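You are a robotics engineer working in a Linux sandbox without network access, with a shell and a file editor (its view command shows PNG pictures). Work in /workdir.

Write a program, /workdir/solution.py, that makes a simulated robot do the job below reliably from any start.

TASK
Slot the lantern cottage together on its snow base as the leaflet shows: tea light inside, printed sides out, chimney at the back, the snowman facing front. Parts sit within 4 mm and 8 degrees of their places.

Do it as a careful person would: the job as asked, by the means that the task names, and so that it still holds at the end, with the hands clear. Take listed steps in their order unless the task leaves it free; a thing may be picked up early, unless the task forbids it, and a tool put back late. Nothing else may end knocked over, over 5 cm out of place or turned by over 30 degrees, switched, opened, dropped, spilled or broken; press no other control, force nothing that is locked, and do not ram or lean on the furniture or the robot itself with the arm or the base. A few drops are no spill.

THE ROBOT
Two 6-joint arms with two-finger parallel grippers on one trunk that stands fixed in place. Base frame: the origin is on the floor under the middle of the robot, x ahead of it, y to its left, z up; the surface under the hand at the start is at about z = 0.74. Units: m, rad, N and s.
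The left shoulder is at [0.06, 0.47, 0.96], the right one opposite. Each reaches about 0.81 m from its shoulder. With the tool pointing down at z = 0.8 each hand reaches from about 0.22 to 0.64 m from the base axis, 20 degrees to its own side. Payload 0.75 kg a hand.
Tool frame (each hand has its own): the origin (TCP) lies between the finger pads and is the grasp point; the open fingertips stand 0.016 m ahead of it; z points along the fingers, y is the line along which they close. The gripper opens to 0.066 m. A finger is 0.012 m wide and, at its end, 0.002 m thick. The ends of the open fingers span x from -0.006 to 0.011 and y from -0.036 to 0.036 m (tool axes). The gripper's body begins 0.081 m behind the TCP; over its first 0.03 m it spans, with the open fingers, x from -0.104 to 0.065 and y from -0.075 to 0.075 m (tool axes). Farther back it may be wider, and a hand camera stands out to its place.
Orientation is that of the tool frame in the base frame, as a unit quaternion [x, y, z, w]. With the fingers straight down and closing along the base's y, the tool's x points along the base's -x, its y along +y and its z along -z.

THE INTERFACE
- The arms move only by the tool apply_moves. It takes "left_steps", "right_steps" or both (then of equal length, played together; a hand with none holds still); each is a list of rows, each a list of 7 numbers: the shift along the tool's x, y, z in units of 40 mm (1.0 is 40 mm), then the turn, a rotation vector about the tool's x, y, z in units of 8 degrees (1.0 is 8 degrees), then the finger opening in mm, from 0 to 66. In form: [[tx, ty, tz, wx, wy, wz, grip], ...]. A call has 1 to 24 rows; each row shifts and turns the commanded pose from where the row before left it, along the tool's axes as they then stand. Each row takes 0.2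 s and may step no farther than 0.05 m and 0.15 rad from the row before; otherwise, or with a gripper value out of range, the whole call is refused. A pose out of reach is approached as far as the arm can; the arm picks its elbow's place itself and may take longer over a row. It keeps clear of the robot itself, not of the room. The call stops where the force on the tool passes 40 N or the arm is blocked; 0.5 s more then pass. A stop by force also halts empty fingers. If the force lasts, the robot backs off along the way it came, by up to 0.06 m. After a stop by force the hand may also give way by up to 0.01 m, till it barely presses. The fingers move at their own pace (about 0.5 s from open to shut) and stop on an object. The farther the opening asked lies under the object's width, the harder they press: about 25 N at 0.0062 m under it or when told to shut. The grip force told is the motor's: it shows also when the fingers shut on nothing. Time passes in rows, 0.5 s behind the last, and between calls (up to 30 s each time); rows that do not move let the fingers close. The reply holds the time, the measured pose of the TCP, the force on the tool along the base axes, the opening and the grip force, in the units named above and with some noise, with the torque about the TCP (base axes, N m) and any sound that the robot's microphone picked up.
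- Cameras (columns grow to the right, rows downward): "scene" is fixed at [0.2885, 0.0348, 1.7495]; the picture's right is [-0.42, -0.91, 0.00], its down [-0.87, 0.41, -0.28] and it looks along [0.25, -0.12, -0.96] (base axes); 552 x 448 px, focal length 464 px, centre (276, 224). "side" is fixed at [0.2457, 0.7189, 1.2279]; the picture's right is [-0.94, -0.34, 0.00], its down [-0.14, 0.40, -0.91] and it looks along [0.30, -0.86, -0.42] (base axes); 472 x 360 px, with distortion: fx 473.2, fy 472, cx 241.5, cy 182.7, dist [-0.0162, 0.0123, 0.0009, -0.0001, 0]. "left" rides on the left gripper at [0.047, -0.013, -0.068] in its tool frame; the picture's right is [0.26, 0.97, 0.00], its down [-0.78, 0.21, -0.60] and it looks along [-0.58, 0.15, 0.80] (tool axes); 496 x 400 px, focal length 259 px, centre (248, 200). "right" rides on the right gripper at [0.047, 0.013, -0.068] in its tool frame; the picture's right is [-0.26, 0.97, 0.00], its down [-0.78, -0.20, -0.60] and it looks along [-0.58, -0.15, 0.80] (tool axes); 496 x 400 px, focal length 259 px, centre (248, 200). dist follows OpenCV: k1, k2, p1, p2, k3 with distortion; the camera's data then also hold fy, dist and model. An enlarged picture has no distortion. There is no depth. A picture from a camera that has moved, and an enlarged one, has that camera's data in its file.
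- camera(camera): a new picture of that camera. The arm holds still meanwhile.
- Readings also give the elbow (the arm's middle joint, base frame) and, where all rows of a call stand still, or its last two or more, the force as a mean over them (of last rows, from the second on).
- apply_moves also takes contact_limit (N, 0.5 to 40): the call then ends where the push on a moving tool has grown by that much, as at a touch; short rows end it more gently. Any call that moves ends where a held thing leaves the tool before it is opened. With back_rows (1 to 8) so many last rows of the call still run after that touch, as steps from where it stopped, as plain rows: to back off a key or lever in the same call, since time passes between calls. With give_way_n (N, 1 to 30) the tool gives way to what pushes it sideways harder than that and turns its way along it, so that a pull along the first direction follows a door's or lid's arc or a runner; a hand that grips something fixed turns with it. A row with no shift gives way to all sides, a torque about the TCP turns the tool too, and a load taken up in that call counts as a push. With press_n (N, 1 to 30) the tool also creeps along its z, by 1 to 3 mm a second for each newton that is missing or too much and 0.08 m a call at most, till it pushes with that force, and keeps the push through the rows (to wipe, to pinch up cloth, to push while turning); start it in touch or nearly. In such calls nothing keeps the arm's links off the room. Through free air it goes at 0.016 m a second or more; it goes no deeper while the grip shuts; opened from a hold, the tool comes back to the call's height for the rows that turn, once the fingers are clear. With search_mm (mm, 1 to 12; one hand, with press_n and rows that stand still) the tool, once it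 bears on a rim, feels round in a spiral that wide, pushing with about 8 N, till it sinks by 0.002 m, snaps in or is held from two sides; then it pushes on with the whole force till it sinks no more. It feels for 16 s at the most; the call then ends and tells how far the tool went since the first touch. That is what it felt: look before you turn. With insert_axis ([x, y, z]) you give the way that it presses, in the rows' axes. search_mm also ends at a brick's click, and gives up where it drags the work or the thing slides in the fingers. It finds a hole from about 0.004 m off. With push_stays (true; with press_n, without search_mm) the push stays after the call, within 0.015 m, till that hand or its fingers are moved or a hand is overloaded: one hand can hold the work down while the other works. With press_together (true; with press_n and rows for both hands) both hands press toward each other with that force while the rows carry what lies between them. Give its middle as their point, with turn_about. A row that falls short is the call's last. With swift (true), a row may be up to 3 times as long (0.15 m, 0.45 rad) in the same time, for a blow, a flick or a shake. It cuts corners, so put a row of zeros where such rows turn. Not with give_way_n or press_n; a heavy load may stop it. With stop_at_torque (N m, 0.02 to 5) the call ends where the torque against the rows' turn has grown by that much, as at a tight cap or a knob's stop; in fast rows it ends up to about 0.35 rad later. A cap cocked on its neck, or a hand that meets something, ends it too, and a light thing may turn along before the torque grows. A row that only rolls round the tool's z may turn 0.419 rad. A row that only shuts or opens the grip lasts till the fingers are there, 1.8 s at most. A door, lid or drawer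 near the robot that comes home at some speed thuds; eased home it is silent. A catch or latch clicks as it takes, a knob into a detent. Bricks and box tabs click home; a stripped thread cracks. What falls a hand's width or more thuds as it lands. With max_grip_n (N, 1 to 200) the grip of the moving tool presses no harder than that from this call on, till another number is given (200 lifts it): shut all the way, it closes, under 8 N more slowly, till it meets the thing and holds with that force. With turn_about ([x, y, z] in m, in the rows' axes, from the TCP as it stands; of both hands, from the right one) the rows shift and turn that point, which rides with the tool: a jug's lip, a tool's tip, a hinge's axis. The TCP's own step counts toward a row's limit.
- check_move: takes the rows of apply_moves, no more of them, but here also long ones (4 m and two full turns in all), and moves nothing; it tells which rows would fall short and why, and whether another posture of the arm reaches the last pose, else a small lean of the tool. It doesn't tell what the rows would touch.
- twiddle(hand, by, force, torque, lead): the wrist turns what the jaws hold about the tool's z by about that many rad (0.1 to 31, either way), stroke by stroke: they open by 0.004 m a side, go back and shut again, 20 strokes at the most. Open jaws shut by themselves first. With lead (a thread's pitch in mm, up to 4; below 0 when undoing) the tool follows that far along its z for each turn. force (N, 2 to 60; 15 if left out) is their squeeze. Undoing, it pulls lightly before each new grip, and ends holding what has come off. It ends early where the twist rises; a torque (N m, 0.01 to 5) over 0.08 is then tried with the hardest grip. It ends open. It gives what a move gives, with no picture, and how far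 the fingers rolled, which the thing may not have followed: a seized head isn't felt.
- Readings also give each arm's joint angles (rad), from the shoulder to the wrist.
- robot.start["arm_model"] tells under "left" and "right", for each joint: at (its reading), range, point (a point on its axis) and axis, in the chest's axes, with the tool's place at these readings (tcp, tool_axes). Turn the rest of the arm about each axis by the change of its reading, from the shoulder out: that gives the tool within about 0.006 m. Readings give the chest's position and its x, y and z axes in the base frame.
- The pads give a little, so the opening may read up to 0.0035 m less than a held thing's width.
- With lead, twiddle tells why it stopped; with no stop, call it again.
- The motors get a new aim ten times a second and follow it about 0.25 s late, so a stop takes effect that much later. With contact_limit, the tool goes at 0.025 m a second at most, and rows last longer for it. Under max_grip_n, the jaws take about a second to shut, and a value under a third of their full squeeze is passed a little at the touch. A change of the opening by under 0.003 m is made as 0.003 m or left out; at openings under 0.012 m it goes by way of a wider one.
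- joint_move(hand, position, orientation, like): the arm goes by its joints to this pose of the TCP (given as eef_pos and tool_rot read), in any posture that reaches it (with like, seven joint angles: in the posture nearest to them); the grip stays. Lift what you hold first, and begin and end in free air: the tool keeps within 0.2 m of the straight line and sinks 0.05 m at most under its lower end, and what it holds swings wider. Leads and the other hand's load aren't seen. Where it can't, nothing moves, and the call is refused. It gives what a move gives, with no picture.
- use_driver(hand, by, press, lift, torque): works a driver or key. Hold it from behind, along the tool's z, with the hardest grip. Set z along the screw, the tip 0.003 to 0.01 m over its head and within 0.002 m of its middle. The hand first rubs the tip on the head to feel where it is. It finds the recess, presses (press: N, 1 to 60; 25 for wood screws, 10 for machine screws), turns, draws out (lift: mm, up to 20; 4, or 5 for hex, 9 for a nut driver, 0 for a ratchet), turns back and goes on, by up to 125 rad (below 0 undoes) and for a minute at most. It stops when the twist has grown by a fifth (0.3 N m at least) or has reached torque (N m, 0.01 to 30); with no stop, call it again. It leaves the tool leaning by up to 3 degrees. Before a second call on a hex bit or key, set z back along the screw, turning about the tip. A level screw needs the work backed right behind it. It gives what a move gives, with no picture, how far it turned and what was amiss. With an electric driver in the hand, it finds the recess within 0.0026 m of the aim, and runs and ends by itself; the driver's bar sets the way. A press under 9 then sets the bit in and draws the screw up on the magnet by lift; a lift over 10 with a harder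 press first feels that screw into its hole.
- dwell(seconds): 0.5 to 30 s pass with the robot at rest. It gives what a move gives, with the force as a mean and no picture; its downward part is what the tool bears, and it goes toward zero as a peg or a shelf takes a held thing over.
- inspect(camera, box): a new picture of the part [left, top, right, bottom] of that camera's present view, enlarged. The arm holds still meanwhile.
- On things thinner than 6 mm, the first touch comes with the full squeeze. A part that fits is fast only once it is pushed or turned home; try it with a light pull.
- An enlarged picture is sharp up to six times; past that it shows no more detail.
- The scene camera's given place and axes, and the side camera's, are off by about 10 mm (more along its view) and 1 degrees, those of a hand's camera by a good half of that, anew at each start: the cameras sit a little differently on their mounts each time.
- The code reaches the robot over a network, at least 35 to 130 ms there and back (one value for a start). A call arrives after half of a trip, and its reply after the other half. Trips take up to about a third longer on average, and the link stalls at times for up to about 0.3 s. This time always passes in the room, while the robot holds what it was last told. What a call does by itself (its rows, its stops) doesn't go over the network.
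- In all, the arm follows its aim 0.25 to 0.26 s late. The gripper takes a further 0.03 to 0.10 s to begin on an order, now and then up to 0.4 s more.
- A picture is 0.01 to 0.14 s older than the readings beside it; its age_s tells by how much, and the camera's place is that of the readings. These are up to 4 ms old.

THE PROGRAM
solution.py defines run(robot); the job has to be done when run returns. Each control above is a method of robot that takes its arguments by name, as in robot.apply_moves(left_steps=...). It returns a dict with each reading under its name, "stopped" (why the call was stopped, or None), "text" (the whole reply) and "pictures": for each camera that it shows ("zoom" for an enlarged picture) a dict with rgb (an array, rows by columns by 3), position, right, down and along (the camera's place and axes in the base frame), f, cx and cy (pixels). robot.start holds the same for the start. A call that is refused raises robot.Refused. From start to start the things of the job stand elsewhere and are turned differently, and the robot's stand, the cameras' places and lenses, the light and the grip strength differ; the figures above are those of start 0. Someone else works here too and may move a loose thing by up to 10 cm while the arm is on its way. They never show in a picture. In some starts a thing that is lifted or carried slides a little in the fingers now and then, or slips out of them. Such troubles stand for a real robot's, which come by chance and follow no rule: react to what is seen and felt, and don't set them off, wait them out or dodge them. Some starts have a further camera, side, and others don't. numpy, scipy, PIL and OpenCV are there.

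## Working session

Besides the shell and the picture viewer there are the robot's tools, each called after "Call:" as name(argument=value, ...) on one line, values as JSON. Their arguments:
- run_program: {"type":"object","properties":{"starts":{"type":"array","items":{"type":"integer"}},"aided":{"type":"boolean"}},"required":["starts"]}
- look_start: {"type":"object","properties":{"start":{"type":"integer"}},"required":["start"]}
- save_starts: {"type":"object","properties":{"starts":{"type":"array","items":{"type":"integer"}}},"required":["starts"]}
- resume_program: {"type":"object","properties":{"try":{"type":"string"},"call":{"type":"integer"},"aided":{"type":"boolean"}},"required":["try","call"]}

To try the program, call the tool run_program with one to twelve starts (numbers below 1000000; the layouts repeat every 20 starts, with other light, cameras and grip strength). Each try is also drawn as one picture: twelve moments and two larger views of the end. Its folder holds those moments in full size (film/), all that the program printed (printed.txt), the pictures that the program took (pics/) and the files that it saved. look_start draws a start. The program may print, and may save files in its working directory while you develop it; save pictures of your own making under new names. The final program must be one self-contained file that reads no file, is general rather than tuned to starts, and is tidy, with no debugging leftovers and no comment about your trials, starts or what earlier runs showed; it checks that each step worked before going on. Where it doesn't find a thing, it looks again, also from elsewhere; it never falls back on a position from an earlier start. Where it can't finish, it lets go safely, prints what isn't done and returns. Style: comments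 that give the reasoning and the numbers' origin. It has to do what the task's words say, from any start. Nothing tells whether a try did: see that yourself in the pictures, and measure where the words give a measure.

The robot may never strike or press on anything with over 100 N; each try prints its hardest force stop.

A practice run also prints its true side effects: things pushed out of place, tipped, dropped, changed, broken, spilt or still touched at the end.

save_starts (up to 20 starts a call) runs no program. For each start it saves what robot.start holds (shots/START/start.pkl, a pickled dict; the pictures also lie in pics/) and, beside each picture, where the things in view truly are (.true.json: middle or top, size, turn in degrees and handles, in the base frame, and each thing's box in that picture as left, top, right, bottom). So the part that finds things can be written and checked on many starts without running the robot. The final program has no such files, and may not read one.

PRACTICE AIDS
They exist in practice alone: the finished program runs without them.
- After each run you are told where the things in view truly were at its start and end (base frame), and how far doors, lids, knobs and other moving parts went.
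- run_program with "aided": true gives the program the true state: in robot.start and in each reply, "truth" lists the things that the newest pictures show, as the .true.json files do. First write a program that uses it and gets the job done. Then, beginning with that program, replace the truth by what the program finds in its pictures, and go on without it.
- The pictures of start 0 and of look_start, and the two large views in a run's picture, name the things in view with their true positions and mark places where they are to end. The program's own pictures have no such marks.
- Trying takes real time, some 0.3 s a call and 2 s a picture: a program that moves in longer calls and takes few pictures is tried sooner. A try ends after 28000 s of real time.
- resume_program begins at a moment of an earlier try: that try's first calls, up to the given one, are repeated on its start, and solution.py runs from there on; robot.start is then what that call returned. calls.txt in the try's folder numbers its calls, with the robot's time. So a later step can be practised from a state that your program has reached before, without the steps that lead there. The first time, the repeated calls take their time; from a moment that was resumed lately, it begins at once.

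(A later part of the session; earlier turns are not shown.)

```bash
cd /workdir; cat dev/p9_job.py
```

```text
# ---------------------------------------------------------------------------------------------
# The job. Neither arm reaches both its racks and the far slots with the tool upright, so the
# board is slid toward the arm at work, and back to its place at the end.
# ---------------------------------------------------------------------------------------------

LOOSE = {"roof": (-110, 230, 0), "tea light": (-110, 170, 0), "chimney": (-135, -80, 0)}  # where to look first


class Job:
    def __init__(self, robot):
        self.rig = Rig(robot, shift(z=BOARD_Z))
        self.scene = Scene(self.rig)
        self.hands, self.parts = Hands(self.scene), self.scene.parts
        self.house, self.garden = list(self.parts.values())[:7], list(self.parts.values())[7:]
        self.surveyed = False

    def locate_board(self):
        """Finds the board roughly; if the first pictures don't show it, in new ones with the arms elsewhere."""
        board = find_board(self.rig.robot.start["pictures"].values())
        for aside in (230, 400):
            if board is None:
                self.rig.together({arm: arm.swing(arm.joints, arm.posture(pointing_down(
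                    360, aside * np.sign(arm.link.shoulder[1]), 310, 0))) for arm in self.rig.arms})
                board = find_board([self.rig.robot.camera(camera=name)["pictures"][name]
                                    for name in self.rig.robot.start["pictures"]])
        if board is None:
            raise Trouble("the board is nowhere to be seen")
        self.rig.reckoner.board = self.rig.home = board
        for arm in self.rig.arms:
            arm.hand.pose = self.rig.reckoner.hand_at(arm, arm.joints)

    def survey(self):
        """Calibrates both cameras, and finds the board's exact place and the loose parts."""
        self.locate_board()
        for name, spot in LOOSE.items():
            self.parts[name].pose = shift(*spot)
        for arm, spot, names in ((self.rig.left, (-125, 200, 0), ("roof", "tea light")),
                                 (self.rig.right, (-135, -90, 0), ("chimney",))):
            for height in (250, 200):
                self.hands.view(spot, height, [arm])
                if self.scene.calibrate(arm):
                    break
            else:
                raise Trouble(f"the {arm.side} fingers aren't seen")
            picture = self.scene.look(arm)
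            if "chimney" in names:
                picture = self.scene.snap(arm, spot, 2.3)
            for name in names:
                self.scene.search(picture, arm, self.parts[name])
        self.rig.home, self.surveyed = self.rig.reckoner.board, True

    def persist(self, done, attempt, part, tries=6):
        """Makes attempts at a part until done says so; after a trouble the hands back off and look."""
        for _ in range(tries):
            if done():
                return
            try:
                attempt()
            except Trouble as trouble:
                print(f"{part.name}: {trouble}")
                self.hands.recover(part, isinstance(trouble, Lost))
        if not done():
            raise Trouble(f"the {part.name} doesn't get to its place")

    def free_places(self, part):
        """Sets of poses in which a loose part can be put down on the board, the nearest first."""
        tree, lean = self.scene.obstacles([part]), part.world()[2, 2]
        # Upright parts stay so. An upturned chimney is let go tipped over so far that it falls on its side.
        rest = part.grounded(turn(Y_AXIS, 0 if lean > 0.7 else 90 if lean > -0.7 else 110))
        spots = itertools.product((-120, -105, -90), range(-290, 291, 20))
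        for x, y in sorted(spots, key=lambda spot: np.linalg.norm(spot - part.world()[:2, 3])):
            poses = [shift(x, y) @ turn(Z_AXIS, yaw) @ rest @ turn(Z_AXIS, roll)
                     for yaw in range(0, 360, 90) for roll in range(0, 360, 90 if lean < 0.7 else 360)]
            yield [pose for pose in poses if on_board(apply(pose, part.corners), -8).all()
                   and room(tree, pose, part.shape.points()) > 16]

    def put_aside(self, part):
        """Puts a part down on a free place of the board, with the nearer hand that can."""
        world = apply(self.rig.reckoner.board, part.world()[:3, 3])
        arms = sorted(self.rig.arms, key=lambda arm: np.linalg.norm(arm.link.shoulder - world))
        for poses in filter(None, self.free_places(part)):
            for arm in arms:
                plan = self.hands.choose(arm, part, poses, 40)
                if plan:
                    self.hands.take(arm, part, plan[0])
                    return self.hands.set_down(arm, part, plan[1])
        raise Trouble("no hand can put it on the board")

    def gather(self, part, lower_than=np.inf):
        """Sees that a loose part is on the board, to ride along, and not on its head."""
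        def done():
            bottom = apply(part.pose, part.corners)[:, 2].min()
            return part.known and part.parent is None and -4 < bottom < lower_than and part.pose[2, 2] > -0.7

        self.persist(done, lambda: self.put_aside(part) if part.known else self.hands.find(part), part)

    def bring_board(self, arm, parts, height):
        """Slides the board as little as will let the arm carry these parts at this height of its tool."""
        spots = np.array([pose[:3, 3] for part in parts for pose in (part.pose, part.footing() @ part.goals[0])])
        reach = np.sqrt(STRETCH ** 2 - (BOARD_Z + height - WRIST[2] - arm.link.shoulder[2]) ** 2) - 8

        def excess(board):
            return np.linalg.norm((apply(board, spots) - arm.link.shoulder)[:, :2], axis=1).max() - reach

        if excess(self.rig.reckoner.board) > 4:
            # The leaflet stands just behind the board, which may overhang the table's front by a fifth.
            home = self.rig.home
            places = [shift(-pull, aside) @ home for pull in range(20, 116, 5) for aside in range(-240, 251, 5)
                      if pull == 20 or home[0, 3] - pull >= 395]
            self.hands.slide(min(places, key=lambda place: 50 * max(excess(place), 0)
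                                 + np.linalg.norm(place[:2, 3] - home[:2, 3])))

    def empty_hands(self):
        """A held plate goes back into its rack, and a loose part onto the board."""
        for arm in self.rig.arms:
            for part in self.hands.held(arm):
                def attempt():
                    if part.rests:
                        return self.put_aside(part)
                    return self.hands.seat(arm, part, Node(part.rack), [RACK_DEPTH])

                self.persist(lambda: part.parent is None, attempt, part, 2)

    def install(self, arm, part):
        def attempt():
            if part.parent is None and (part.rests or not part.known):
                self.gather(part)
            error = part.error()
            leaning = not part.rests and part.parent is None and np.abs(error[:3] / [6, 6, 2]).max() < 1
            targets = [part.support.world() @ goal for goal in part.goals]
            plan = self.hands.choose(arm, part, targets, 0 if leaning else part.gates[0] + 25)
            if plan is None:
                raise Trouble(f"the {arm.side} arm can't bring it to its place")
            if leaning:
                self.hands.grasp(arm, part, plan[0])
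                self.hands.stand(arm, part, plan[1])
            else:
                place = Node(plan[1])
                place.attach(part.support)
                self.hands.take(arm, part, plan[0])
                self.hands.seat(arm, part, place, part.gates)
            self.scene.check(arm, part)

        self.persist(lambda: part.placed or isinstance(part.support, Part) and not part.support.placed, attempt, part)
        self.empty_hands()

    def review(self, parts, arms=None):
        """Looks at the house from the side, which shows how its plates lean. True if these parts sit well."""
        middle = (RING_X, 0, 45)
        doubted = [part for part in parts if part.placed]
        # From square to the side, both gables' edges show against the snow. A doubt gets a second view.
        for height, tilt in ((190, 24), (160, 32)):
            arm = self.hands.view(middle, height, arms, tilt, (100, 90, 75, 55, 30))
            if arm is None:
                continue
            whole, close = self.scene.look(arm), self.scene.snap(arm, middle, 2.4)
            for part in doubted[:]:
                before = part.pose
                share, hits = self.scene.measure(close if part in self.house else whole, arm, part,
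                                                 part.stances(), SLOTTED if "gable" in part.name else LOOSE_FIT)
                if hits < 7 or share < 0.5:  # too little of it shows from here
                    part.pose = before
                if part.sits():
                    doubted.remove(part)
            if not doubted:
                break
        for part in doubted:
            part.placed = False
        return all(part.placed for part in parts)

    def build_house(self):
        arm, gables, walls, (roof, chimney) = self.rig.left, self.house[1:3], self.house[3:5], self.house[5:]
        for part in self.house:
            if part.rests and not part.placed:
                self.gather(part)
        self.bring_board(arm, [part for part in self.house if not part.placed or part in (roof, chimney)], 190)
        for part in (chimney, roof):  # they come off again if they or what is under them are amiss
            if not all(under.placed for under in self.house[:self.house.index(part) + 1]):
                self.gather(part, 30)
        for _ in range(4):
            if roof.placed:
                break
            for gable in gables:  # upright, they would leave a wall only 1 mm at each end
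                gable.slant = 0.0 if all(wall.placed for wall in walls) else SLANT
            for part in self.house[:5]:
                self.install(arm, part)
            for gable in gables:
                gable.slant = 0.0
            if self.review(gables + walls, [arm]):
                self.install(arm, roof)
        self.install(arm, chimney)
        self.review(gables + [roof, chimney], [arm])

    def build_garden(self):
        self.bring_board(self.rig.right, [part for part in self.garden if not part.placed], 240)
        for part in self.garden:
            self.install(self.rig.right, part)
        self.review(self.house[1:3] + self.house[5:] + self.garden, [self.rig.right])

    def return_board(self):
        # A little short of where it lay, so that it can't run into the leaflet's stand.
        place = shift(-15) @ self.rig.home
        if np.linalg.norm((place - self.rig.reckoner.board)[:2, 3]) > 20:
            self.hands.slide(place)

    def advance(self):
        """Does the first stage that is still open. True once the finished cottage has passed a last look."""
        self.empty_hands()
        if not self.surveyed:
            self.survey()
        elif not all(part.placed for part in self.house):
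            self.build_house()
        elif not all(part.placed for part in self.garden):
            self.build_garden()
        else:
            self.return_board()
            return self.review(self.house[5:] + self.garden)
        return False

    def wind_up(self):
        """Leaves nothing in the hands, the board where it was, and the arms clear."""
        steps = [self.empty_hands, self.return_board] if self.surveyed else []
        for step in steps + [lambda arm=arm: self.hands.park(arm) for arm in self.rig.arms]:
            try:
                step()
            except Trouble as trouble:
                print(f"While winding up: {trouble}")


def run(robot):
    job, troubles = Job(robot), 0
    for _ in range(14):  # four stages, if nothing has to be done again
        try:
            if job.advance():
                break
        except Trouble as trouble:
            print(trouble)
            troubles += 1
            if troubles == 4:
                break
    job.wind_up()
    missing = [name for name, part in job.parts.items() if not part.placed]
    print(f"Not in place: {', '.join(missing)}." if missing else "The cottage is built.")
```

```bash
cd /workdir; cat dev/p8_skills.py
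```

```text
# ---------------------------------------------------------------------------------------------
# Handling the parts.
# ---------------------------------------------------------------------------------------------

MARGIN = 17.0  # kept from everything on the way: the readings' errors and the arm's lag
APPROACH = 45.0  # behind a grip, for the look before it
HOVER = 3.0  # over a slot's mouth for the last look


class Hands:
    def __init__(self, scene):
        self.scene, self.rig = scene, scene.rig

    def held(self, arm):
        return [part for part in self.scene.parts.values() if part.parent is arm.hand]

    def route(self, arm, joints, goal, hull, tree, margin):
        """A way that rises as far as the things on it demand, swings over and comes down to the goal, or None."""
        reckoner = self.rig.reckoner
        here = reckoner.hand_at(arm, joints)

        def clear(posture):
            pose = reckoner.hand_at(arm, posture)
            return (headroom(pose, hull) > margin + 5 and room(tree, pose, hull, margin + 1) > margin
                    and not arm.barred(pose))

        rises = range(0, 260, 15)
        starts = {up: reckoner.joints_for(arm, shift(z=up) @ here, joints) for up in rises}
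        ends = {up: arm.posture(shift(z=up) @ goal) for up in rises}
        starts, ends = ({up: posture for up, posture in own.items() if posture is not None and clear(posture)}
                        for own in (starts, ends))
        shares = np.linspace(0, 1, 33)[1:-1][np.argsort(np.arange(1, 32) % 4 > 0, kind="stable")]  # coarse ones first
        for up, down in sorted(itertools.product(starts, ends), key=lambda pair: sum(pair) + 0.2 * max(pair)):
            if all(clear(starts[up] + (ends[down] - starts[up]) * share) for share in shares):
                path = arm.line(shift(z=up) @ here, start=joints) if up else [joints]
                path += arm.swing(path[-1], ends[down])[1:]
                return path + (arm.line(goal, start=path[-1])[1:] if down else [])
        return None

    def travel(self, arm, goal):
        held = self.held(arm)
        tree, hull = self.scene.obstacles(held), self.scene.hull(arm, max(arm.opening, arm.grip), held)
        for margin in (MARGIN, 0.6 * MARGIN):
            path = self.route(arm, arm.joints, goal, hull, tree, margin)
            if path:
                return arm.follow(path)
        raise Trouble(f"there is no clear way for the {arm.side} arm")

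    def park(self, arm):
        """Out to its own side, where it hides nothing and the other arm has room."""
        spot = inverse(self.rig.reckoner.board) @ pointing_down(300, arm.link.shoulder[1] * 0.95, BOARD_Z + 230, 0)
        if np.linalg.norm(gap_between(arm.hand.pose, spot)[:3]) > 40:
            self.travel(arm, spot)

    def make_way(self, arm, goal):
        """Parks the other arm if this one is to work near it."""
        other = self.rig.arms[1 - arm.index]
        if (other.hand.pose[1, 3] - goal[1, 3]) * np.sign(other.link.shoulder[1]) < 270:
            self.park(other)

    def vantage(self, arm, point, height, tilt, yaws):
        """A pose from which the camera sees a point clear of the fingers, 15 degrees off the tool's axis."""
        for above, yaw in itertools.product((height, height - 30, height - 60), yaws):
            pose = shift(*point) @ turn(Z_AXIS, yaw) @ turn(Y_AXIS, -tilt) @ pointing_down(0, 0, above, 0)
            pose = pose @ shift(0.28 * (above + 68) - 47)  # the camera sits at 47 and -68 mm in the tool's frame
            if arm.posture(pose) is not None:
                return pose
        return None

    def view(self, point, height=250, arms=None, tilt=0, yaws=(0, 30, -30, 60, -60, 90, -90)):
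        """Brings the nearer camera over a point of the board. Returns its arm, or None if out of reach."""
        world = apply(self.rig.reckoner.board, point)
        for arm in arms or sorted(self.rig.arms, key=lambda arm: np.linalg.norm(arm.link.shoulder - world)):
            pose = self.vantage(arm, point, height, tilt, np.multiply(yaws, -np.sign(arm.link.shoulder[1])))
            if pose is not None:
                self.make_way(arm, pose)
                arm.grip = 0 if self.held(arm) else 66
                self.travel(arm, pose)
                return arm
        return None

    def find(self, part):
        """Looks for a loose part, first where it was last known to be and then ever farther off."""
        small = part.radius < 15
        last = apply(part.pose, part.middle) * (1, 1, 0)
        grid = [np.array([x, y, 0.0]) for x in (-150, -20, 90) for y in np.linspace(-300, 300, 5 if small else 3)]
        spots, aimed = [last] + sorted(grid, key=lambda spot: np.linalg.norm(spot - last)), False
        part.known = False
        while spots:
            spot = spots.pop(0)
            arm = self.view(spot)
            if arm is None:
                continue
            picture = self.scene.look(arm)
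            if small:
                picture = self.scene.snap(arm, spot, 2.3)
            if self.scene.search(picture, arm, part):
                if aimed or picture.inside(picture.project(apply(part.pose, part.corners)), -5).all():
                    return
                spots.insert(0, apply(part.pose, part.middle))  # the border cuts it off: aim at it
                part.known, aimed = False, True
        raise Trouble(f"the {part.name} is nowhere to be seen")

    def choose(self, arm, part, targets, lift):
        """The grip and the target that the arm reaches with the most room around the gripper, or None."""
        tree, wrist = self.scene.obstacles([part]), arm.wrist.shape.points()
        hulls = self.scene.hull(arm, part.opening), self.scene.hull(arm, part.release)

        def rating(pose, hull, rise, least):
            """None if the hand can't be there."""
            fingers = min(room(tree, pose, hull, 12), 12 if headroom(pose, hull) > 0 else -1)
            body = min(room(tree, pose, wrist), headroom(pose, wrist))
            if fingers < least or body < 7:
                return None
            postures = [arm.posture(way) for way in (pose, shift(z=rise) @ pose, pose @ shift(z=-APPROACH * least))]
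            if any(joints is None for joints in postures):
                return None
            roll, forearm = postures[0][5], postures[0][3]
            strain = 0.01 * (abs(roll) + abs(roll - arm.joints[5])) + 0.04 * abs(forearm) + 25 * (1 + pose[2, 2])
            return fingers + min(body, 15) + 0.2 * body - strain

        if part.parent is not None:  # it is in a hand already
            grip = inverse(part.pose)
            ratings = [rating(target @ grip, hulls[1], lift, 0) for target in targets]
            options = [(value, k) for k, value in enumerate(ratings) if value is not None and part.parent is arm.hand]
            return (grip, targets[max(options)[1]]) if options else None
        options = []
        for grip in part.grips:
            first = rating(part.world() @ grip, hulls[0], 60, 1) if (part.world() @ grip)[2, 2] < -0.75 else None
            if first is not None:
                for target in targets:
                    last = rating(target @ grip, hulls[1], lift, 0) if (target @ grip)[2, 2] < 0.1 else None
                    if last is not None:
                        failures = sum(grip is vain for vain in part.vain)
                        options.append((first + last - 30 * failures, len(options), grip, target))
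        for _, _, grip, target in sorted(options, reverse=True)[:8]:
            load = np.r_[self.scene.hull(arm, part.width), apply(inverse(grip), part.shape.points())]
            if self.route(arm, arm.posture(part.world() @ grip), shift(z=lift) @ target @ grip, load, tree, MARGIN):
                return grip, target
        return None

    def grasp(self, arm, part, grip):
        """Comes over a part, looks how it stands by now, and shuts the fingers on it."""
        self.make_way(arm, part.world())
        arm.grip = part.opening
        part.vain.append(grip)
        self.travel(arm, part.world() @ grip @ shift(z=-APPROACH))
        part.vain.pop()
        before = part.pose
        spread = part.spread + (part.freedom(1.5, 2) if part.rests else 0)
        if self.scene.examine(arm, part, part.stances(), spread)[0] < 0.45:
            part.pose = before
            raise Lost(f"the {part.name} isn't where it was")
        goal = part.world() @ grip
        arm.follow(arm.line(goal, 10))
        miss = gap_between(arm.hand.pose, goal)
        if np.abs(miss[:2]).max() > 1.8 or abs(miss[2]) > 2.5:
            arm.settle(np.zeros(3), goal[:3, 3], 1.4, 3)
        arm.set_grip(0)
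        part.attach(arm.hand)
        # The pads square it up and centre it; it keeps what they leave free.
        part.pose = to_pose(to_six(part.pose @ grip) * [1, 0, 1, 0, 1, 0]) @ inverse(grip)
        part.placed = False

    def take(self, arm, part, grip):
        if part.parent is None:
            self.grasp(arm, part, grip)
            arm.follow(arm.line(shift(z=30) @ arm.hand.pose, 8))
        self.check_hold(arm, part, fresh=True)

    def recover(self, part, lost):
        """After a trouble: backs the hands off whatever they were at, and sees whether the part is still held."""
        for arm in self.rig.arms:
            if arm.hand.pose[2, 3] < 140 and arm.posture(shift(z=50) @ arm.hand.pose) is not None:
                arm.relax()
                self.back_off(arm)
            if part.parent is arm.hand:
                try:
                    self.check_hold(arm, part, fresh=True)
                    lost = False
                except Lost:
                    arm.set_grip(66)
                    part.attach(None)
                    lost = True
        part.known = part.known and not lost

    def check_hold(self, arm, part, point=None, fresh=False):
        """Measures the held part, with a close look at a point if one is given.

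        It may slide and turn between the pads; across them it stays as first seen.
        """
        carry, pads = adjoint(inverse(part.pose)), shift(z=FINGERTIP / 2)
        sigmas = [1.5, 0.3, 2, 0.4, 1.5, 0.5] if fresh else [1.5, 0.15, 2, 0.2, 2 + 2 * part.knocked, 0.2]
        slips = [np.eye(4), shift(*arm.hand.pose[2, :3] * -6)]
        slips += [pads @ turn(Y_AXIS, angle) @ inverse(pads) for angle in (5, -5) if part.knocked]
        share, hits = self.scene.examine(arm, part, [slip @ part.pose for slip in slips],
                                         carry @ np.diag(np.square(sigmas)) @ carry.T, point, 1 if point is None else part.zoom)
        part.knocked = False
        # The opening tells of a wide part; a plate is no thicker than the pads give.
        if not (abs(arm.opening - part.width + 1.5) < 3.5 if part.width > 6 else share > 0.35 or hits > 14):
            raise Lost(f"the {part.name} isn't in the hand")

    def let_go(self, arm, part):
        if not part.drop:
            arm.relax()
        arm.set_grip(part.release)
        part.attach(None)
        self.back_off(arm)

    def back_off(self, arm):
        arm.follow(arm.line(shift(z=50) @ arm.hand.pose, 14))

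    def lower(self, arm, point, floor, reach):
        """Sinks the hand until a point of it is at the floor or stalls. True if within reach of the floor."""
        def left():
            return apply(arm.hand.pose, point)[2] - floor

        owed = 0.0  # commanded but not gone, which presses with about 1.5 N a mm
        while left() > 1 and owed < (3 if left() < reach else 6):
            before = left()
            step = min(before + 1.5, 9 if owed < 3 else 3)
            arm.sink(point, step)
            owed = max(owed + step - (before - left()), 0)
        return left() < reach

    def ease_in(self, arm, point, gate, floor):
        """Sinks a point of the hand through a gate with hardly a push. False if it stalls on the rim."""
        def depth():
            return gate - apply(arm.hand.pose, point)[2]

        arm.dip(point, 3.2 - depth())
        for short_of in (-0.8, -0.8, 2.6):  # the shoulder often sticks at first; on the rim it gets one push only
            if depth() < short_of:
                arm.dip(point, 2.2)
        if 1.7 < depth() < gate - floor - 1.5:  # a chamfer lets it go 1.3 mm in vain
            arm.sink(point, gate - floor - depth())
        return depth() > 2.6

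    def seat(self, arm, part, place, gates):
        """Lowers the held part through the gates until it sits at the place, and lets go."""
        def above(height):
            return shift(z=height) @ place.world() @ inverse(part.pose)

        def check_support():
            if isinstance(place.parent, Part) and not self.scene.check(arm, place.parent):
                raise Trouble(f"the {place.parent.name} has left its place")

        self.make_way(arm, place.world())
        entry = max(gates[0], GABLE[1][1] * ("wall" in part.name))  # a wall must first pass the gables
        self.travel(arm, above(entry + 13))
        self.check_hold(arm, part)
        check_support()
        path = arm.line(above(entry + HOVER + 3), 6)
        if entry > gates[0]:
            path += arm.line(above(gates[0] + HOVER + 3), 8, path[-1])[1:]
        arm.follow(path)
        for gate, stop in zip(gates, [gate + HOVER + 3 for gate in gates[1:]] + [part.drop]):
            for offset in ((0, 0), (0, 0), (0, 1.3), (0, -1.3), (1, 0), (-1, 0), (0, 2.6), (0, -2.6)):
                for _ in range(3):  # the hand turns with the part if that has turned in the fingers
                    mouth = apply(place.world(), part.lead + gate * Z_AXIS)
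                    # The look takes in the part's near corner, too.
                    self.check_hold(arm, part, mouth + (arm.camera.world()[:3, 3] - mouth) * [0.3, 0.3, 0])
                    if abs(to_six(inverse(place.world()) @ part.world())[3]) < 2.5:
                        break
                    arm.follow(arm.line(above(gate + HOVER + 3), 4))
                point, floor = apply(part.pose, part.lead), mouth[2] - gate + stop
                arm.settle(point, apply(place.world(), part.lead + (*offset, gate + HOVER)), 0.6 if part.drop else 0.8)
                if (self.ease_in(arm, point, mouth[2], floor) if part.drop
                        else self.lower(arm, point, floor, max(0.55 * (gate - stop), 2.5))):
                    break
                part.knocked = True
                rise = mouth[2] + HOVER + 4 - apply(arm.hand.pose, point)[2]
                if part.drop:
                    arm.dip(point, -rise - 2)
                else:
                    arm.follow(arm.line(shift(z=rise) @ arm.hand.pose, 4), learn=False)
                check_support()
            else:
                raise Trouble(f"the {part.name} doesn't go in")
        self.stand(arm, part, place.world())

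    def stand(self, arm, part, target):
        """Lets go of a part that sits at the target; a plate that isn't as it should lean is tipped so first."""
        target = target @ turn(Y_AXIS, -part.slant)
        if not part.rests and abs(to_six(inverse(target) @ part.world())[4]) > 1.2:
            lifted = shift(z=part.world()[2, 3] - target[2, 3] + 0.5)
            arm.follow(arm.line(lifted @ target @ inverse(part.pose), 3), learn=False)
        self.let_go(arm, part)
        part.pose, part.spread = target, np.diag(np.square(SLOTTED))

    def set_down(self, arm, part, target):
        """Puts the held part down on a free place of the board."""
        self.make_way(arm, target)
        self.travel(arm, shift(z=20) @ target @ inverse(part.pose))
        self.check_hold(arm, part)
        arm.follow(arm.line(shift(z=5) @ target @ inverse(part.pose), 6))
        self.lower(arm, np.zeros(3), arm.hand.pose[2, 3] - headroom(part.world(), part.corners), 3)
        self.let_go(arm, part)
        part.known = False  # it is to be seen afresh how it came to rest

    def rack_grip(self, arm, move):
        """Where this hand holds the board while it slides: at one of the racks, clear of the parts."""
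        options, hull = [], self.scene.hull(arm, 30)
        everything = self.scene.obstacles([self.scene.board])
        for name, (x, y, width) in RACKS.items():
            if y * arm.link.shoulder[1] < 0:
                continue
            part = self.scene.parts[name]
            others = everything if part.placed else self.scene.obstacles([self.scene.board, part])
            for yaw, lean in itertools.product((90, -90), (0, 12, 24)):
                tips = shift(x, y + np.sign(y) * width / 4 * (lean > 0), 4) @ turn(X_AXIS, -lean * np.sign(y))
                grip = tips @ pointing_down(0, 0, FINGERTIP, yaw)
                postures = [arm.posture(place @ grip @ shift(z=-back))
                            for place in (np.eye(4), move) for back in (0, 90)]
                if all(joints is not None for joints in postures):
                    space = min(room(others, grip, hull), room(everything, grip, arm.wrist.shape.points()), 18)
                    # Racks far apart steer best, and near the board's middle line they twist it least.
                    liking = abs(y) / 40 - abs(x + 20) / 50 - lean / 8 - abs(postures[0][5]) / 100
                    if space > 4:
                        options.append((space + liking, len(options), grip))
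        if not options:
            raise Trouble(f"the {arm.side} hand reaches no rack to slide the board by")
        return max(options)[2]

    def slide(self, goal):
        """Slides the board to a pose in the base frame, with a rack in each hand."""
        reckoner, arms = self.rig.reckoner, self.rig.arms
        grips = {arm: self.rack_grip(arm, inverse(reckoner.board) @ goal) for arm in arms}
        for arm in sorted(arms, key=lambda arm: abs(arm.hand.pose[1, 3])):  # the one over the middle first
            arm.grip = 32
            self.travel(arm, grips[arm] @ shift(z=-75))
            self.scene.look(arm)
        self.rig.together({arm: arm.line(grips[arm] @ shift(z=-12), 14) for arm in arms})
        self.rig.together({arm: arm.line(grips[arm], 4) for arm in arms})
        self.rig.set_grips(0)
        holds = {arm: arm.hand.pose.copy() for arm in arms}

        def moved():
            """How the board has moved, as the fingertips tell."""
            (a, b), (c, d) = ([apply(pose, [0, 0, FINGERTIP - 5]) for pose in poses]
                              for poses in (holds.values(), [arm.hand.pose for arm in arms]))
            rot = turn(Z_AXIS, wrap(heading(d - c) - heading(b - a)))
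            return shift(*((c + d) / 2 - apply(rot, (a + b) / 2))[:2]) @ rot

        # The soft joints trail their aims under the board's drag, so each leg leads by what the last lacked.
        whole = gap_between(np.eye(4), inverse(reckoner.board) @ goal) * [1, 1, 0, 0, 0, 1]
        legs = int(np.linalg.norm(whole[:2]) / 80) + 1
        leads = {arm: arm.sag.copy() for arm in arms}
        paths = {arm: [arm.joints] for arm in arms}
        try:
            for leg in range(legs + 2):
                shares = np.linspace(min(leg / legs, 1), min((leg + 1) / legs, 1), 8 if leg < legs else 4)[1:]
                rows = {}
                for arm in arms:
                    path = paths[arm] = paths[arm][-1:]
                    for share in shares:
                        path.append(reckoner.joints_for(arm, to_pose(whole * share) @ holds[arm], path[-1]))
                        if path[-1] is None:
                            raise Trouble(f"the {arm.side} arm can't follow the board")
                    before = arm.lag()
                    rows[arm] = arm.rows_to([arm.link.forward(joints + before + (leads[arm] - before) * min(k / 3, 1))[0]
                                             for k, joints in enumerate(path) if k])
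                self.rig.play(rows)
                for arm in arms:
                    leads[arm] = arm.sag + np.clip(leads[arm] - arm.sag + 0.6 * (paths[arm][-1] - arm.joints), -6, 6)
                if leg >= legs - 1 and np.abs(to_six(moved()) - whole).max() < 6:
                    break
        finally:
            self.rig.play({arm: arm.rows_to([arm.link.forward(arm.joints + arm.sag)[0]] * 2) for arm in arms})
            reckoner.board = reckoner.board @ moved()
            reckoner.doubt_board(4, 0.7)
            self.rig.set_grips(32)
            self.rig.together({arm: arm.line(arm.hand.pose @ shift(z=-85), 16) for arm in arms})
        for arm in arms:
            self.scene.look(arm)
```

```bash
cd /workdir; cat dev/p7_scene.py
```

```text
# ---------------------------------------------------------------------------------------------
# What is known of the scene, and how pictures keep it up to date.
# ---------------------------------------------------------------------------------------------

BOARD_Z = 750.0  # the table at 740 mm and the board's 10 mm; the fits refine it
FLAT = [1, 1, 0.05, 0.05, 0.05, 1]  # the freedom of a thing that lies on a level surface
SLOTTED = [0.5, 0.5, 0.3, 0.3, 1.5, 0.5]  # and the play of a plate in a slot: mm and degrees
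LOOSE_FIT = [1, 1, 1, 1.5, 1.5, 1.5]  # what a part that was let go may have moved by
SLANT = 4.4  # a 3 mm plate in its 3.6 mm slot stands upright, or has tipped this far to either side


def pointing_down(x, y, z, yaw):
    return shift(x, y, z) @ turn(Z_AXIS, yaw) @ turn(Y_AXIS, 180)


def find_board(shots):
    """The board's rough pose in the base frame: the blue field with the white base in it."""
    pitch, corner = 5, np.array([-100.0, -900.0])
    grid = np.stack(np.meshgrid(np.arange(240), np.arange(360), indexing="ij"), -1) * pitch + corner
    ground = np.concatenate([grid, np.full((*grid.shape[:2], 1), BOARD_Z)], -1)
    votes = np.zeros(grid.shape[:2], np.float32)
    for data in shots:
        picture = Picture(data, Node(camera_pose(data)))
        points = apply(inverse(picture.camera.pose), ground)
        uv = picture.pixel(np.where(points[..., 2:] > 1, points, [1e3, 1e3, 1]))
        colours = sample(picture.smoothed(1.0), uv)
        told = picture.inside(uv) & (colours.max(-1) > 60)  # the black robot tells nothing
        wood = np.percentile(features(picture.smoothed(1.0))[..., 1], 90)  # the blue lies 0.65 under it
        votes += np.where(features(colours)[..., 1] < wood - 0.5, 1, -1) * told
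    span = np.stack(np.meshgrid(*[np.arange(-90, 91) * pitch] * 2, indexing="ij"), -1)
    best = []
    for yaw in range(-30, 31, 3):
        own = span @ turn(Z_AXIS, yaw)[:2, :2]
        beyond = np.maximum(BOARD_LOW - own, own - BOARD_HIGH).max(-1)
        blue = (beyond < 0) & (np.abs(own) > (75, 122)).any(-1)
        scores = cv2.filter2D(votes, -1, np.where(blue, 1, -0.6 * (beyond < 30)).astype(np.float32),
                              borderType=cv2.BORDER_CONSTANT)
        best.append((scores.max(), yaw, *grid.reshape(-1, 2)[scores.argmax()]))
    score, yaw, x, y = max(best)
    return shift(x, y, BOARD_Z) @ turn(Z_AXIS, yaw) if score > 1500 else None  # 6000 cells are blue


def unlikeness(error):
    """The size of a difference of features, capped; being darker counts little, as shadows do that."""
    weighted = error * np.where(error[..., :1] < 0, [0.35, 1, 1], [0.7, 1, 1])
    return np.minimum(np.linalg.norm(weighted, axis=-1), 0.5)


def on_board(points, margin=0):
    return ((points[..., :2] > BOARD_LOW - margin) & (points[..., :2] < BOARD_HIGH + margin)).all(-1)


def floor_under(points):
    """The height of the snow base, the board or the table at these places."""
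    on_base = (np.abs(points[..., :2]) < (75, 122)).all(-1)
    return np.where(on_base, BASE_TOP, np.where(on_board(points), 0, TABLE_Z))


class Part(Node):
    """A part of the kit.

    goals: its poses on its support, any of which will do. gates: the heights over the goal at
    which it meets a slot or a rim on the way down. grips: the hand's poses in its own frame.
    width: its size between the fingers.
    """

    def __init__(self, name, shape, support, goals, gates, grips, width):
        super().__init__(shape=shape, name=name)
        self.support, self.goals, self.gates, self.grips = support, goals, gates, grips
        self.width = width
        self.opening, self.release = width + 22, width + 12  # to come at it, and to leave it in a tight place
        self.corners = shape.edges().reshape(-1, 3)
        self.middle = (self.corners.min(0) + self.corners.max(0)) / 2
        self.radius = np.ptp(self.corners, axis=0).mean() / 2
        self.lead = np.array([0, 0, self.corners[:, 2].min()])  # the point that meets a gate first
        self.vain = []  # the grips at which a hand has failed to arrive
        self.rack = None  # its pose in its rack, if it has one
        self.rests = []  # for a loose part, the ways in which it may lie on a level surface
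        self.spread = np.diag(np.square(SLOTTED))  # the covariance of its pose as last seen
        self.zoom = 2.5  # for the last look before it goes in
        self.drop = 0.0  # how far above its place it is let go
        self.slant = 0.0  # how far it is to lean toward its printed side for the time being
        self.knocked = False  # it has met a rim since it was last seen, which may have turned it in the fingers
        self.known = self.placed = False

    def grounded(self, pose):
        return shift(z=-apply(pose, self.corners)[:, 2].min()) @ pose

    def may_rest(self, pose, yaws):
        self.rests += [turn(Z_AXIS, yaw) @ self.grounded(pose) for yaw in yaws]

    def freedom(self, mm, degrees):
        """The covariance of a loose part's pose: it lies level unless it may lean on an edge."""
        points = apply(self.pose, self.corners)
        level = np.ptp(floor_under(points)) == 0 and on_board(points).all() == on_board(points, 10).any()
        sigmas = np.multiply(FLAT if level else 1.3, [mm, mm, mm, degrees, degrees, degrees])
        carry = adjoint(frame(self.pose[:3, :3].T, self.middle))
        return carry @ np.diag(sigmas ** 2) @ carry.T

    def stances(self):
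        """The poses that it may have taken by now without leaving its place."""
        if self.name == "roof":  # it slides along its ridge
            return [self.pose @ shift(x) for x in (0, 5, -5)]
        if self.rests or isinstance(self.support, Part) and self.pose[2, 3] > RACK_TOP:  # a fir's foot holds its top
            return [self.pose]
        upright = self.pose @ turn(Y_AXIS, np.arcsin(self.pose[2, 0]) / DEG)
        return [upright @ turn(Y_AXIS, lean) for lean in (0, SLANT, -SLANT)]

    def footing(self):
        """Where its support belongs, also if that isn't there yet."""
        support = self.support
        return support.footing() @ support.goals[0] if isinstance(support, Part) else support.world()

    def error(self):
        """The shift of its middle and its turn to the nearest of its places in the leaflet."""
        places = [self.footing() @ goal @ turn(Y_AXIS, -self.slant) for goal in self.goals]
        gaps = [gap_between(self.world() @ shift(*self.middle), place @ shift(*self.middle)) for place in places]
        return min(gaps, key=lambda gap: np.linalg.norm(gap[3:]))

    def sits(self):
        """Whether it is well within the task's 4 mm and 8 degrees of its place.

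        Under the roof's weight a gable goes on tipping from about 2 degrees on, and a wall mustn't be in its way.
        """
        error = self.error()
        limit = 2.2 if "gable" in self.name else 3 if "wall" in self.name else 6
        return np.linalg.norm(error[:3]) < 3.3 and np.linalg.norm(error[3:] * [1, 1, self.name != "tea light"]) < limit


def make_parts(base):
    parts = {}

    def add(name, *more):
        parts[name] = Part(name, *more)
        return parts[name]

    def around(pose, step):
        return [pose @ turn(Z_AXIS, yaw) for yaw in range(0, 360, step)]

    def plate(name, support, goals, gates, depth):
        shape = plate_shape(name)
        # The fingertips reach so deep from its top. Leaning a little keeps the hand off the house.
        # A gable is taken off its middle, or the camera would stand over its edge and miss its lower corner.
        top = shift(z=shape.edges()[..., 2].max() - depth)
        grips = [top @ turn(X_AXIS, lean) @ pointing_down(0, 0, FINGERTIP, yaw) @ shift(12 * ("gable" in name))
                 for lean in (0, 15, -15) for yaw in (90, -90)]
        part = add(name, shape, support, goals, gates, grips, 3)
        part.pose = part.rack = shift(*RACKS[name][:2], RACK_TOP if name in SLOTS else 3)
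        part.known = True

    def slotted(name, depth):
        x, y, yaw = SLOTS[name]
        plate(name, base, [shift(x, y, BASE_TOP) @ turn(Z_AXIS, yaw)], [TAB], depth)

    # They are listed in the leaflet's order.
    light = add("tea light", tea_light_shape(), base, around(shift(RING_X, 0, BASE_TOP), 15), [4],
                around(pointing_down(0, 0, 7 + FINGERTIP, 0), 30), 36)
    light.may_rest(np.eye(4), [0])
    for name, depth in (("door gable", 33), ("back gable", 33), ("right wall", 22), ("left wall", 22)):
        slotted(name, depth)
    # A block under the ridge, 13.7 mm deep, goes between the gables with 2 mm to spare at each end.
    roof = add("roof", roof_shape(), base, [shift(RING_X, 0, BASE_TOP + 54)], [13.7],
               around(pointing_down(1, 0, 48 + FINGERTIP, 0), 180), 3)
    roof.lead = np.array([0, 0, 28.2])
    roof.may_rest(np.eye(4), range(0, 360, 20))
    roof.zoom = light.zoom = 1  # enlarged, one fills the view and the other's faint edges get lost
    # The chimney may lie in any way, so the hand may lean from its axis by up to nearly a half turn.
    grips = [side @ shift(z=height) @ turn(Y_AXIS, lean) @ pointing_down(0, 0, FINGERTIP - depth, roll)
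             for lean, height, depth in ((0, 10, 6), (55, 12.5, 4.5), (70, 12.5, 5), (90, 12.5, 6), (145, 10, 4.5))
             for side in around(np.eye(4), 90) for roll in (0, 180)[:1 + (lean > 0)]]
    chimney = add("chimney", chimney_shape(), roof, around(shift(SOCKET_X, 0, SOCKET_TOP), 90), [PEG], grips, 16)
    # The roof lies loose on the gables. Dragged by 2 mm, it tips them over, so nothing is pushed home on it.
    roof.drop, chimney.drop = 3.0, 4.5
    chimney.rack = shift(*CHIMNEY_RACK, RACK_TOP)
    for lean, yaws in ((0, (0, 30, 60)), (180, (0, 30, 60)), (90, range(0, 360, 30))):
        chimney.may_rest(turn(Y_AXIS, lean), yaws)
    slotted("tall fir foot", 20)
    slotted("short fir foot", 17)
    for size in ("tall", "short"):
        outline = OUTLINES[size + " fir foot"]
        plate(size + " fir top", parts[size + " fir foot"], [turn(Z_AXIS, a) for a in (90, -90)],
              [outline[-3][1], outline[-1][1]], 30)
    slotted("snowman", 23)
    slotted("fence", 16)
    return parts


class Scene:
    def __init__(self, rig):
        self.rig, self.robot, self.reckoner = rig, rig.robot, rig.reckoner
        self.board, self.base = Node(shape=board_shape()), Node(shape=base_shape())
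        self.ring = Node(parent=self.base, shape=ring_shape(), sharp=False)  # its shading misleads
        # Under the roof the gaps between the plates are too fine and dark to tell anything: this fills them.
        self.core = Node(parent=self.base, shape=block(63, 84.4, BASE_TOP, 72, RED, RING_X), sharp=False)
        self.parts = make_parts(self.base)

    def things(self):
        return [self.board, self.base, self.ring] + [part for part in self.parts.values() if part.known]

    def bodies(self, viewer=None):
        hands = [node for arm in self.rig.arms for node in arm.tips + arm.roots + [arm.wrist] * (arm is not viewer)]
        return self.things() + hands + [self.core] * int(self.parts["roof"].placed)

    def snap(self, arm, point=None, zoom=1):
        """A picture of a hand's camera, enlarged around a point of the board's frame if one is given."""
        if zoom == 1:
            return Picture(self.robot.camera(camera=arm.side)["pictures"][arm.side], arm.camera)
        view = Picture(self.robot.start["pictures"][arm.side], arm.camera)
        half = view.size / (2 * zoom)
        middle = np.clip(view.project(point), half, view.size - half)
        box = [int(round(v)) for v in (*(middle - half), *(middle + half))]
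        return Picture(self.robot.inspect(camera=arm.side, box=box)["pictures"]["zoom"], arm.camera)

    def calibrate(self, arm):
        """Finds how the camera sits relative to the fingers, from their edges at three openings."""
        spread, mount = np.diag(np.square([5, 5, 6, 0.7, 0.7, 0.7])), arm.camera.pose
        guesses = sorted(itertools.product((0, -9, 9), repeat=3), key=np.linalg.norm)
        for tip in arm.tips:
            tip.sharp = True
        for opening, zoom, reaches in ((66, 1, (24, 14, 8, 4, 3)), (36, 2.2, (14, 7, 4)), (12, 2.6, (12, 6, 4))):
            arm.set_grip(opening)
            picture = self.snap(arm, arm.hand.pose[:3, 3], zoom).without_colours()
            results = []
            for guess in guesses:
                arm.camera.pose = mount @ shift(*guess)
                fit = Fit([picture], arm.tips + arm.roots, {arm.camera: spread}, reaches, {arm.camera: mount})
                results.append((fit.support()[0], arm.camera.pose, fit.spread(arm.camera)))
                if results[-1][0] > 0.85:
                    break
            share, mount, spread = max(results, key=lambda result: result[0])
            arm.camera.pose, guesses = mount, guesses[:1]
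        for tip in arm.tips:
            tip.sharp = False
        arm.grip = 66
        return share > 0.6

    def register(self, arm, picture, unsure=None):
        """Fits the hand and the base to a picture. False if too few edges are where they should be."""
        expectation = self.reckoner.expect(arm)
        free = {arm.hand: expectation[2], self.base: np.multiply(FLAT, [0.4, 0.4, 1, 1, 1, 0.15])}
        prior, mount = {node: node.pose.copy() for node in free}, arm.camera.pose.copy()
        light = self.parts["tea light"]  # it hardly stands out from the snow
        bodies = [body.blunt() if body is unsure or body is light and light.placed else body for body in self.bodies(arm)]
        fixed = [body for body in self.things() if not body.rides_on(arm.hand)]
        sigmas = np.sqrt(np.diag(expectation[2]))
        doubt = 2.5 * picture.f * (sigmas[:2].max() / arm.camera.world()[2, 3] + sigmas[3:].max() * DEG)  # px
        near = int(6 + picture.f / 130)
        best, poses, least = None, prior, 0.5
        for search in (doubt, 2 * doubt + 2 * near):
            if search > 1.3 * near:
                roll = 2 * sigmas[5] + 1
                picture.aim_camera(bodies, int(min(search, 110)), np.linspace(-roll, roll, 2 * int(roll / 2) + 1)
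                                   if roll > 2 else (0,))
                arm.hand.pose, arm.camera.pose = arm.camera.world() @ inverse(mount), mount.copy()
            rounds = (2 * near,) * int(search > 4 * near) + (near, near // 2 + 1, 3)
            fit = Fit([picture], bodies, free, rounds, prior)
            share, hits = fit.support(fixed)
            if share > least and hits > (4 if share > 0.85 else 10):  # a held part may hide nearly all
                best, poses, least = fit, {node: node.pose for node in free}, share + 0.05
            for node in free:
                node.pose = prior[node].copy()
            if least > 0.72:
                break
        for node in free:
            node.pose = poses[node]
        if best:
            change = to_six(inverse(prior[arm.hand]) @ arm.hand.pose)
            self.reckoner.learn(arm, expectation, change, best.spread(arm.hand))
        return best is not None

    def look(self, arm, point=None, zoom=1, unsure=None):
        """Takes a picture and fits the hand to it; if that fails, the whole view, and then with more doubt."""
        for attempt in range(3):
            picture = self.snap(arm, point, 1 if attempt else zoom)
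            if self.register(arm, picture, unsure):
                return picture
            if attempt or zoom == 1:
                self.reckoner.doubt_board(6, 1)
        raise Trouble("the board isn't seen where it should be")

    def scenery(self, arm, part):
        """All but this part, as things that only hide it or stand behind it."""
        return [body.blunt() for body in self.bodies(arm) if body is not part]

    def measure(self, picture, arm, part, guesses, spread):
        """Fits a part from each guess of its pose and keeps the best. Returns its support."""
        bodies, near, results = self.scenery(arm, part) + [part], int(6 + picture.f / 130), []
        # How deep a held plate sits hardly shows, so all its guesses are drawn toward the first.
        prior = {part: guesses[0]} if part.parent else None
        for guess in guesses:
            part.pose = guess
            share, hits = Fit([picture], bodies, {part: spread}, (near, near // 2 + 1, 3), prior).support()
            results.append((share * np.sqrt(hits) * (1 if results else 1.1), share, hits, part.pose))
        _, share, hits, part.pose = max(results, key=lambda result: result[0])
        return share, hits

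    def examine(self, arm, part, guesses, spread, point=None, zoom=1):
        """Places the hand by all else in a new picture, and then measures the part in it."""
        return self.measure(self.look(arm, point, zoom, part), arm, part, guesses, spread)

    def check(self, arm, part):
        """Looks whether a part that was put in its place sits there."""
        share, _ = self.examine(arm, part, part.stances(), LOOSE_FIT)
        part.placed = share > 0.42 and part.sits()
        return part.placed

    def strangers(self, picture, arm, radius):
        """Places around the board where the picture shows something that no model explains.

        Returns them, the likeliest first, with the picture's colour cast.
        """
        error, owners = picture.misfit(self.bodies(arm))
        pixels = np.stack(np.meshgrid(*[np.arange(n, dtype=float) for n in picture.size]), -1)
        ground = picture.at_height(pixels, 0.5 * radius)
        near = ((ground[..., :2] > BOARD_LOW - 58) & (ground[..., :2] < BOARD_HIGH + [0, 90])).all(-1)
        near &= cv2.dilate((owners >= len(self.things())).astype(np.uint8), np.ones((25, 25), np.uint8)) == 0
        odd, cast = np.zeros(near.shape, np.uint8), np.zeros(3)
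        for index in (-1, 1, 0):  # the table, the base and the board, each against its own usual look
            own = near & (owners == index)
            if own.sum() > 500:
                cast = np.median(error[own], axis=0)
                odd[own] = unlikeness(error[own] - cast) > 0.22
        size = radius * picture.f / picture.camera.world()[2, 3]
        odd = cv2.morphologyEx(odd, cv2.MORPH_OPEN, np.ones((5, 5), np.uint8))  # thinner streaks are edges
        heat, places = cv2.GaussianBlur(odd.astype(np.float32), (0, 0), 0.6 * size), []
        while heat.max() > 0.22 and len(places) < 4:
            v, u = np.unravel_index(heat.argmax(), heat.shape)
            places.append(ground[v, u])
            cv2.circle(heat, (int(u), int(v)), int(2.5 * size), 0, -1)
        return places, cast

    def identify(self, picture, arm, part, place, cast):
        """Tries each way in which the part may rest near a place. True if the best explains the picture."""
        size = part.radius * picture.f / picture.camera.world()[2, 3]
        picture, others = picture.around(place, 3.5 * size + 10), self.scenery(arm, part)
        without = unlikeness(picture.misfit(others, cast)[0])
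        results = []

        def rate(freedom, favour=1.0):
            fit = Fit([picture], others + [part], {part: freedom}, (int(0.2 * size) + 4, int(0.1 * size) + 3, 4, 3))
            error, owners = picture.misfit(others + [part], cast)
            gain = (without - unlikeness(error))[owners == len(others)].sum() / (np.pi * size ** 2)
            share, hits = fit.support()
            results.append((favour * gain * share * (hits > 12), share, part.pose, fit.spread(part)))

        def lay(rest, point):
            middle = apply(rest, part.middle)
            seen = picture.at_height(picture.project(point), middle[2])
            floor = float(floor_under(seen))
            seen = picture.at_height(picture.project(point), middle[2] + floor)
            part.pose = shift(*(seen - middle)[:2], floor) @ rest
            return seen[2]

        before = part.pose
        if part.rack is not None and np.linalg.norm(place - part.rack[:3, 3]) < 25:
            part.pose = part.rack
            rate(SLOTTED, 1.3)  # it would look much the same standing where the rack is, but can't
        for rest in part.rests:
            height = lay(rest, place)
            marks = [mark for mark in picture.marks([self.board, part]) if mark[0] is part]
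            if marks:
                move, _, centre = picture.best_shift(marks, int(0.8 * size))
                ends = picture.at_height(np.array([centre, centre + move]), height)
                part.pose = shift(*(ends[1] - ends[0])) @ part.pose
                rate(part.freedom(4, 8))
        # Some of its ways look much alike, so all get a try where the edges fitted best.
        _, share, pose, _ = max(results + [(0, 0, None, None)], key=lambda result: result[1])
        if share > 0.55 and len(part.rests) > 1:
            for rest in part.rests:
                lay(rest, apply(pose, part.middle))
                rate(part.freedom(4, 8))
        score, share, pose, spread = max(results + [(0, 0, None, None)], key=lambda result: result[0])
        part.known = score > 0.025 and share > 0.55
        part.pose, part.spread = (pose, spread) if part.known else (before, part.spread)
        return part.known

    def search(self, picture, arm, part):
        places, cast = self.strangers(picture, arm, part.radius)
        last = apply(part.pose, part.middle)  # white things don't stand out on the snow
        places += [last] * int(picture.inside(picture.project(last)))
        return any(self.identify(picture, arm, part, place, cast) for place in places)

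    def obstacles(self, ignore=()):
        """A search tree of the surfaces that stand up from the board."""
        points = np.concatenate([apply(body.world(), body.shape.points()) for body in self.things()
                                 if body not in ignore])
        return cKDTree(points[points[:, 2] > 1])

    def hull(self, arm, opening, held=()):
        """Points on the gripper and on what it holds, in its own frame."""
        points = [arm.wrist.shape.points(10)] + [apply(part.pose, part.shape.points()) for part in held]
        for sign, tip, root in zip((1, -1), arm.tips, arm.roots):
            points += [node.shape.points() + (0, sign * opening / 2, 0) for node in (tip, root)]
        return np.concatenate(points)


def room(tree, pose, points, enough=25):
    """How far the points of a body in this pose keep from the obstacles, up to enough."""
    return min(tree.query(apply(pose, points), distance_upper_bound=enough)[0].min(), enough)


def headroom(pose, points):
    """How far the points of a body in this pose keep above the board and the table."""
    points = apply(pose, points)
    return (points[:, 2] - np.where(on_board(points, 2), 0, TABLE_Z)).min()
```

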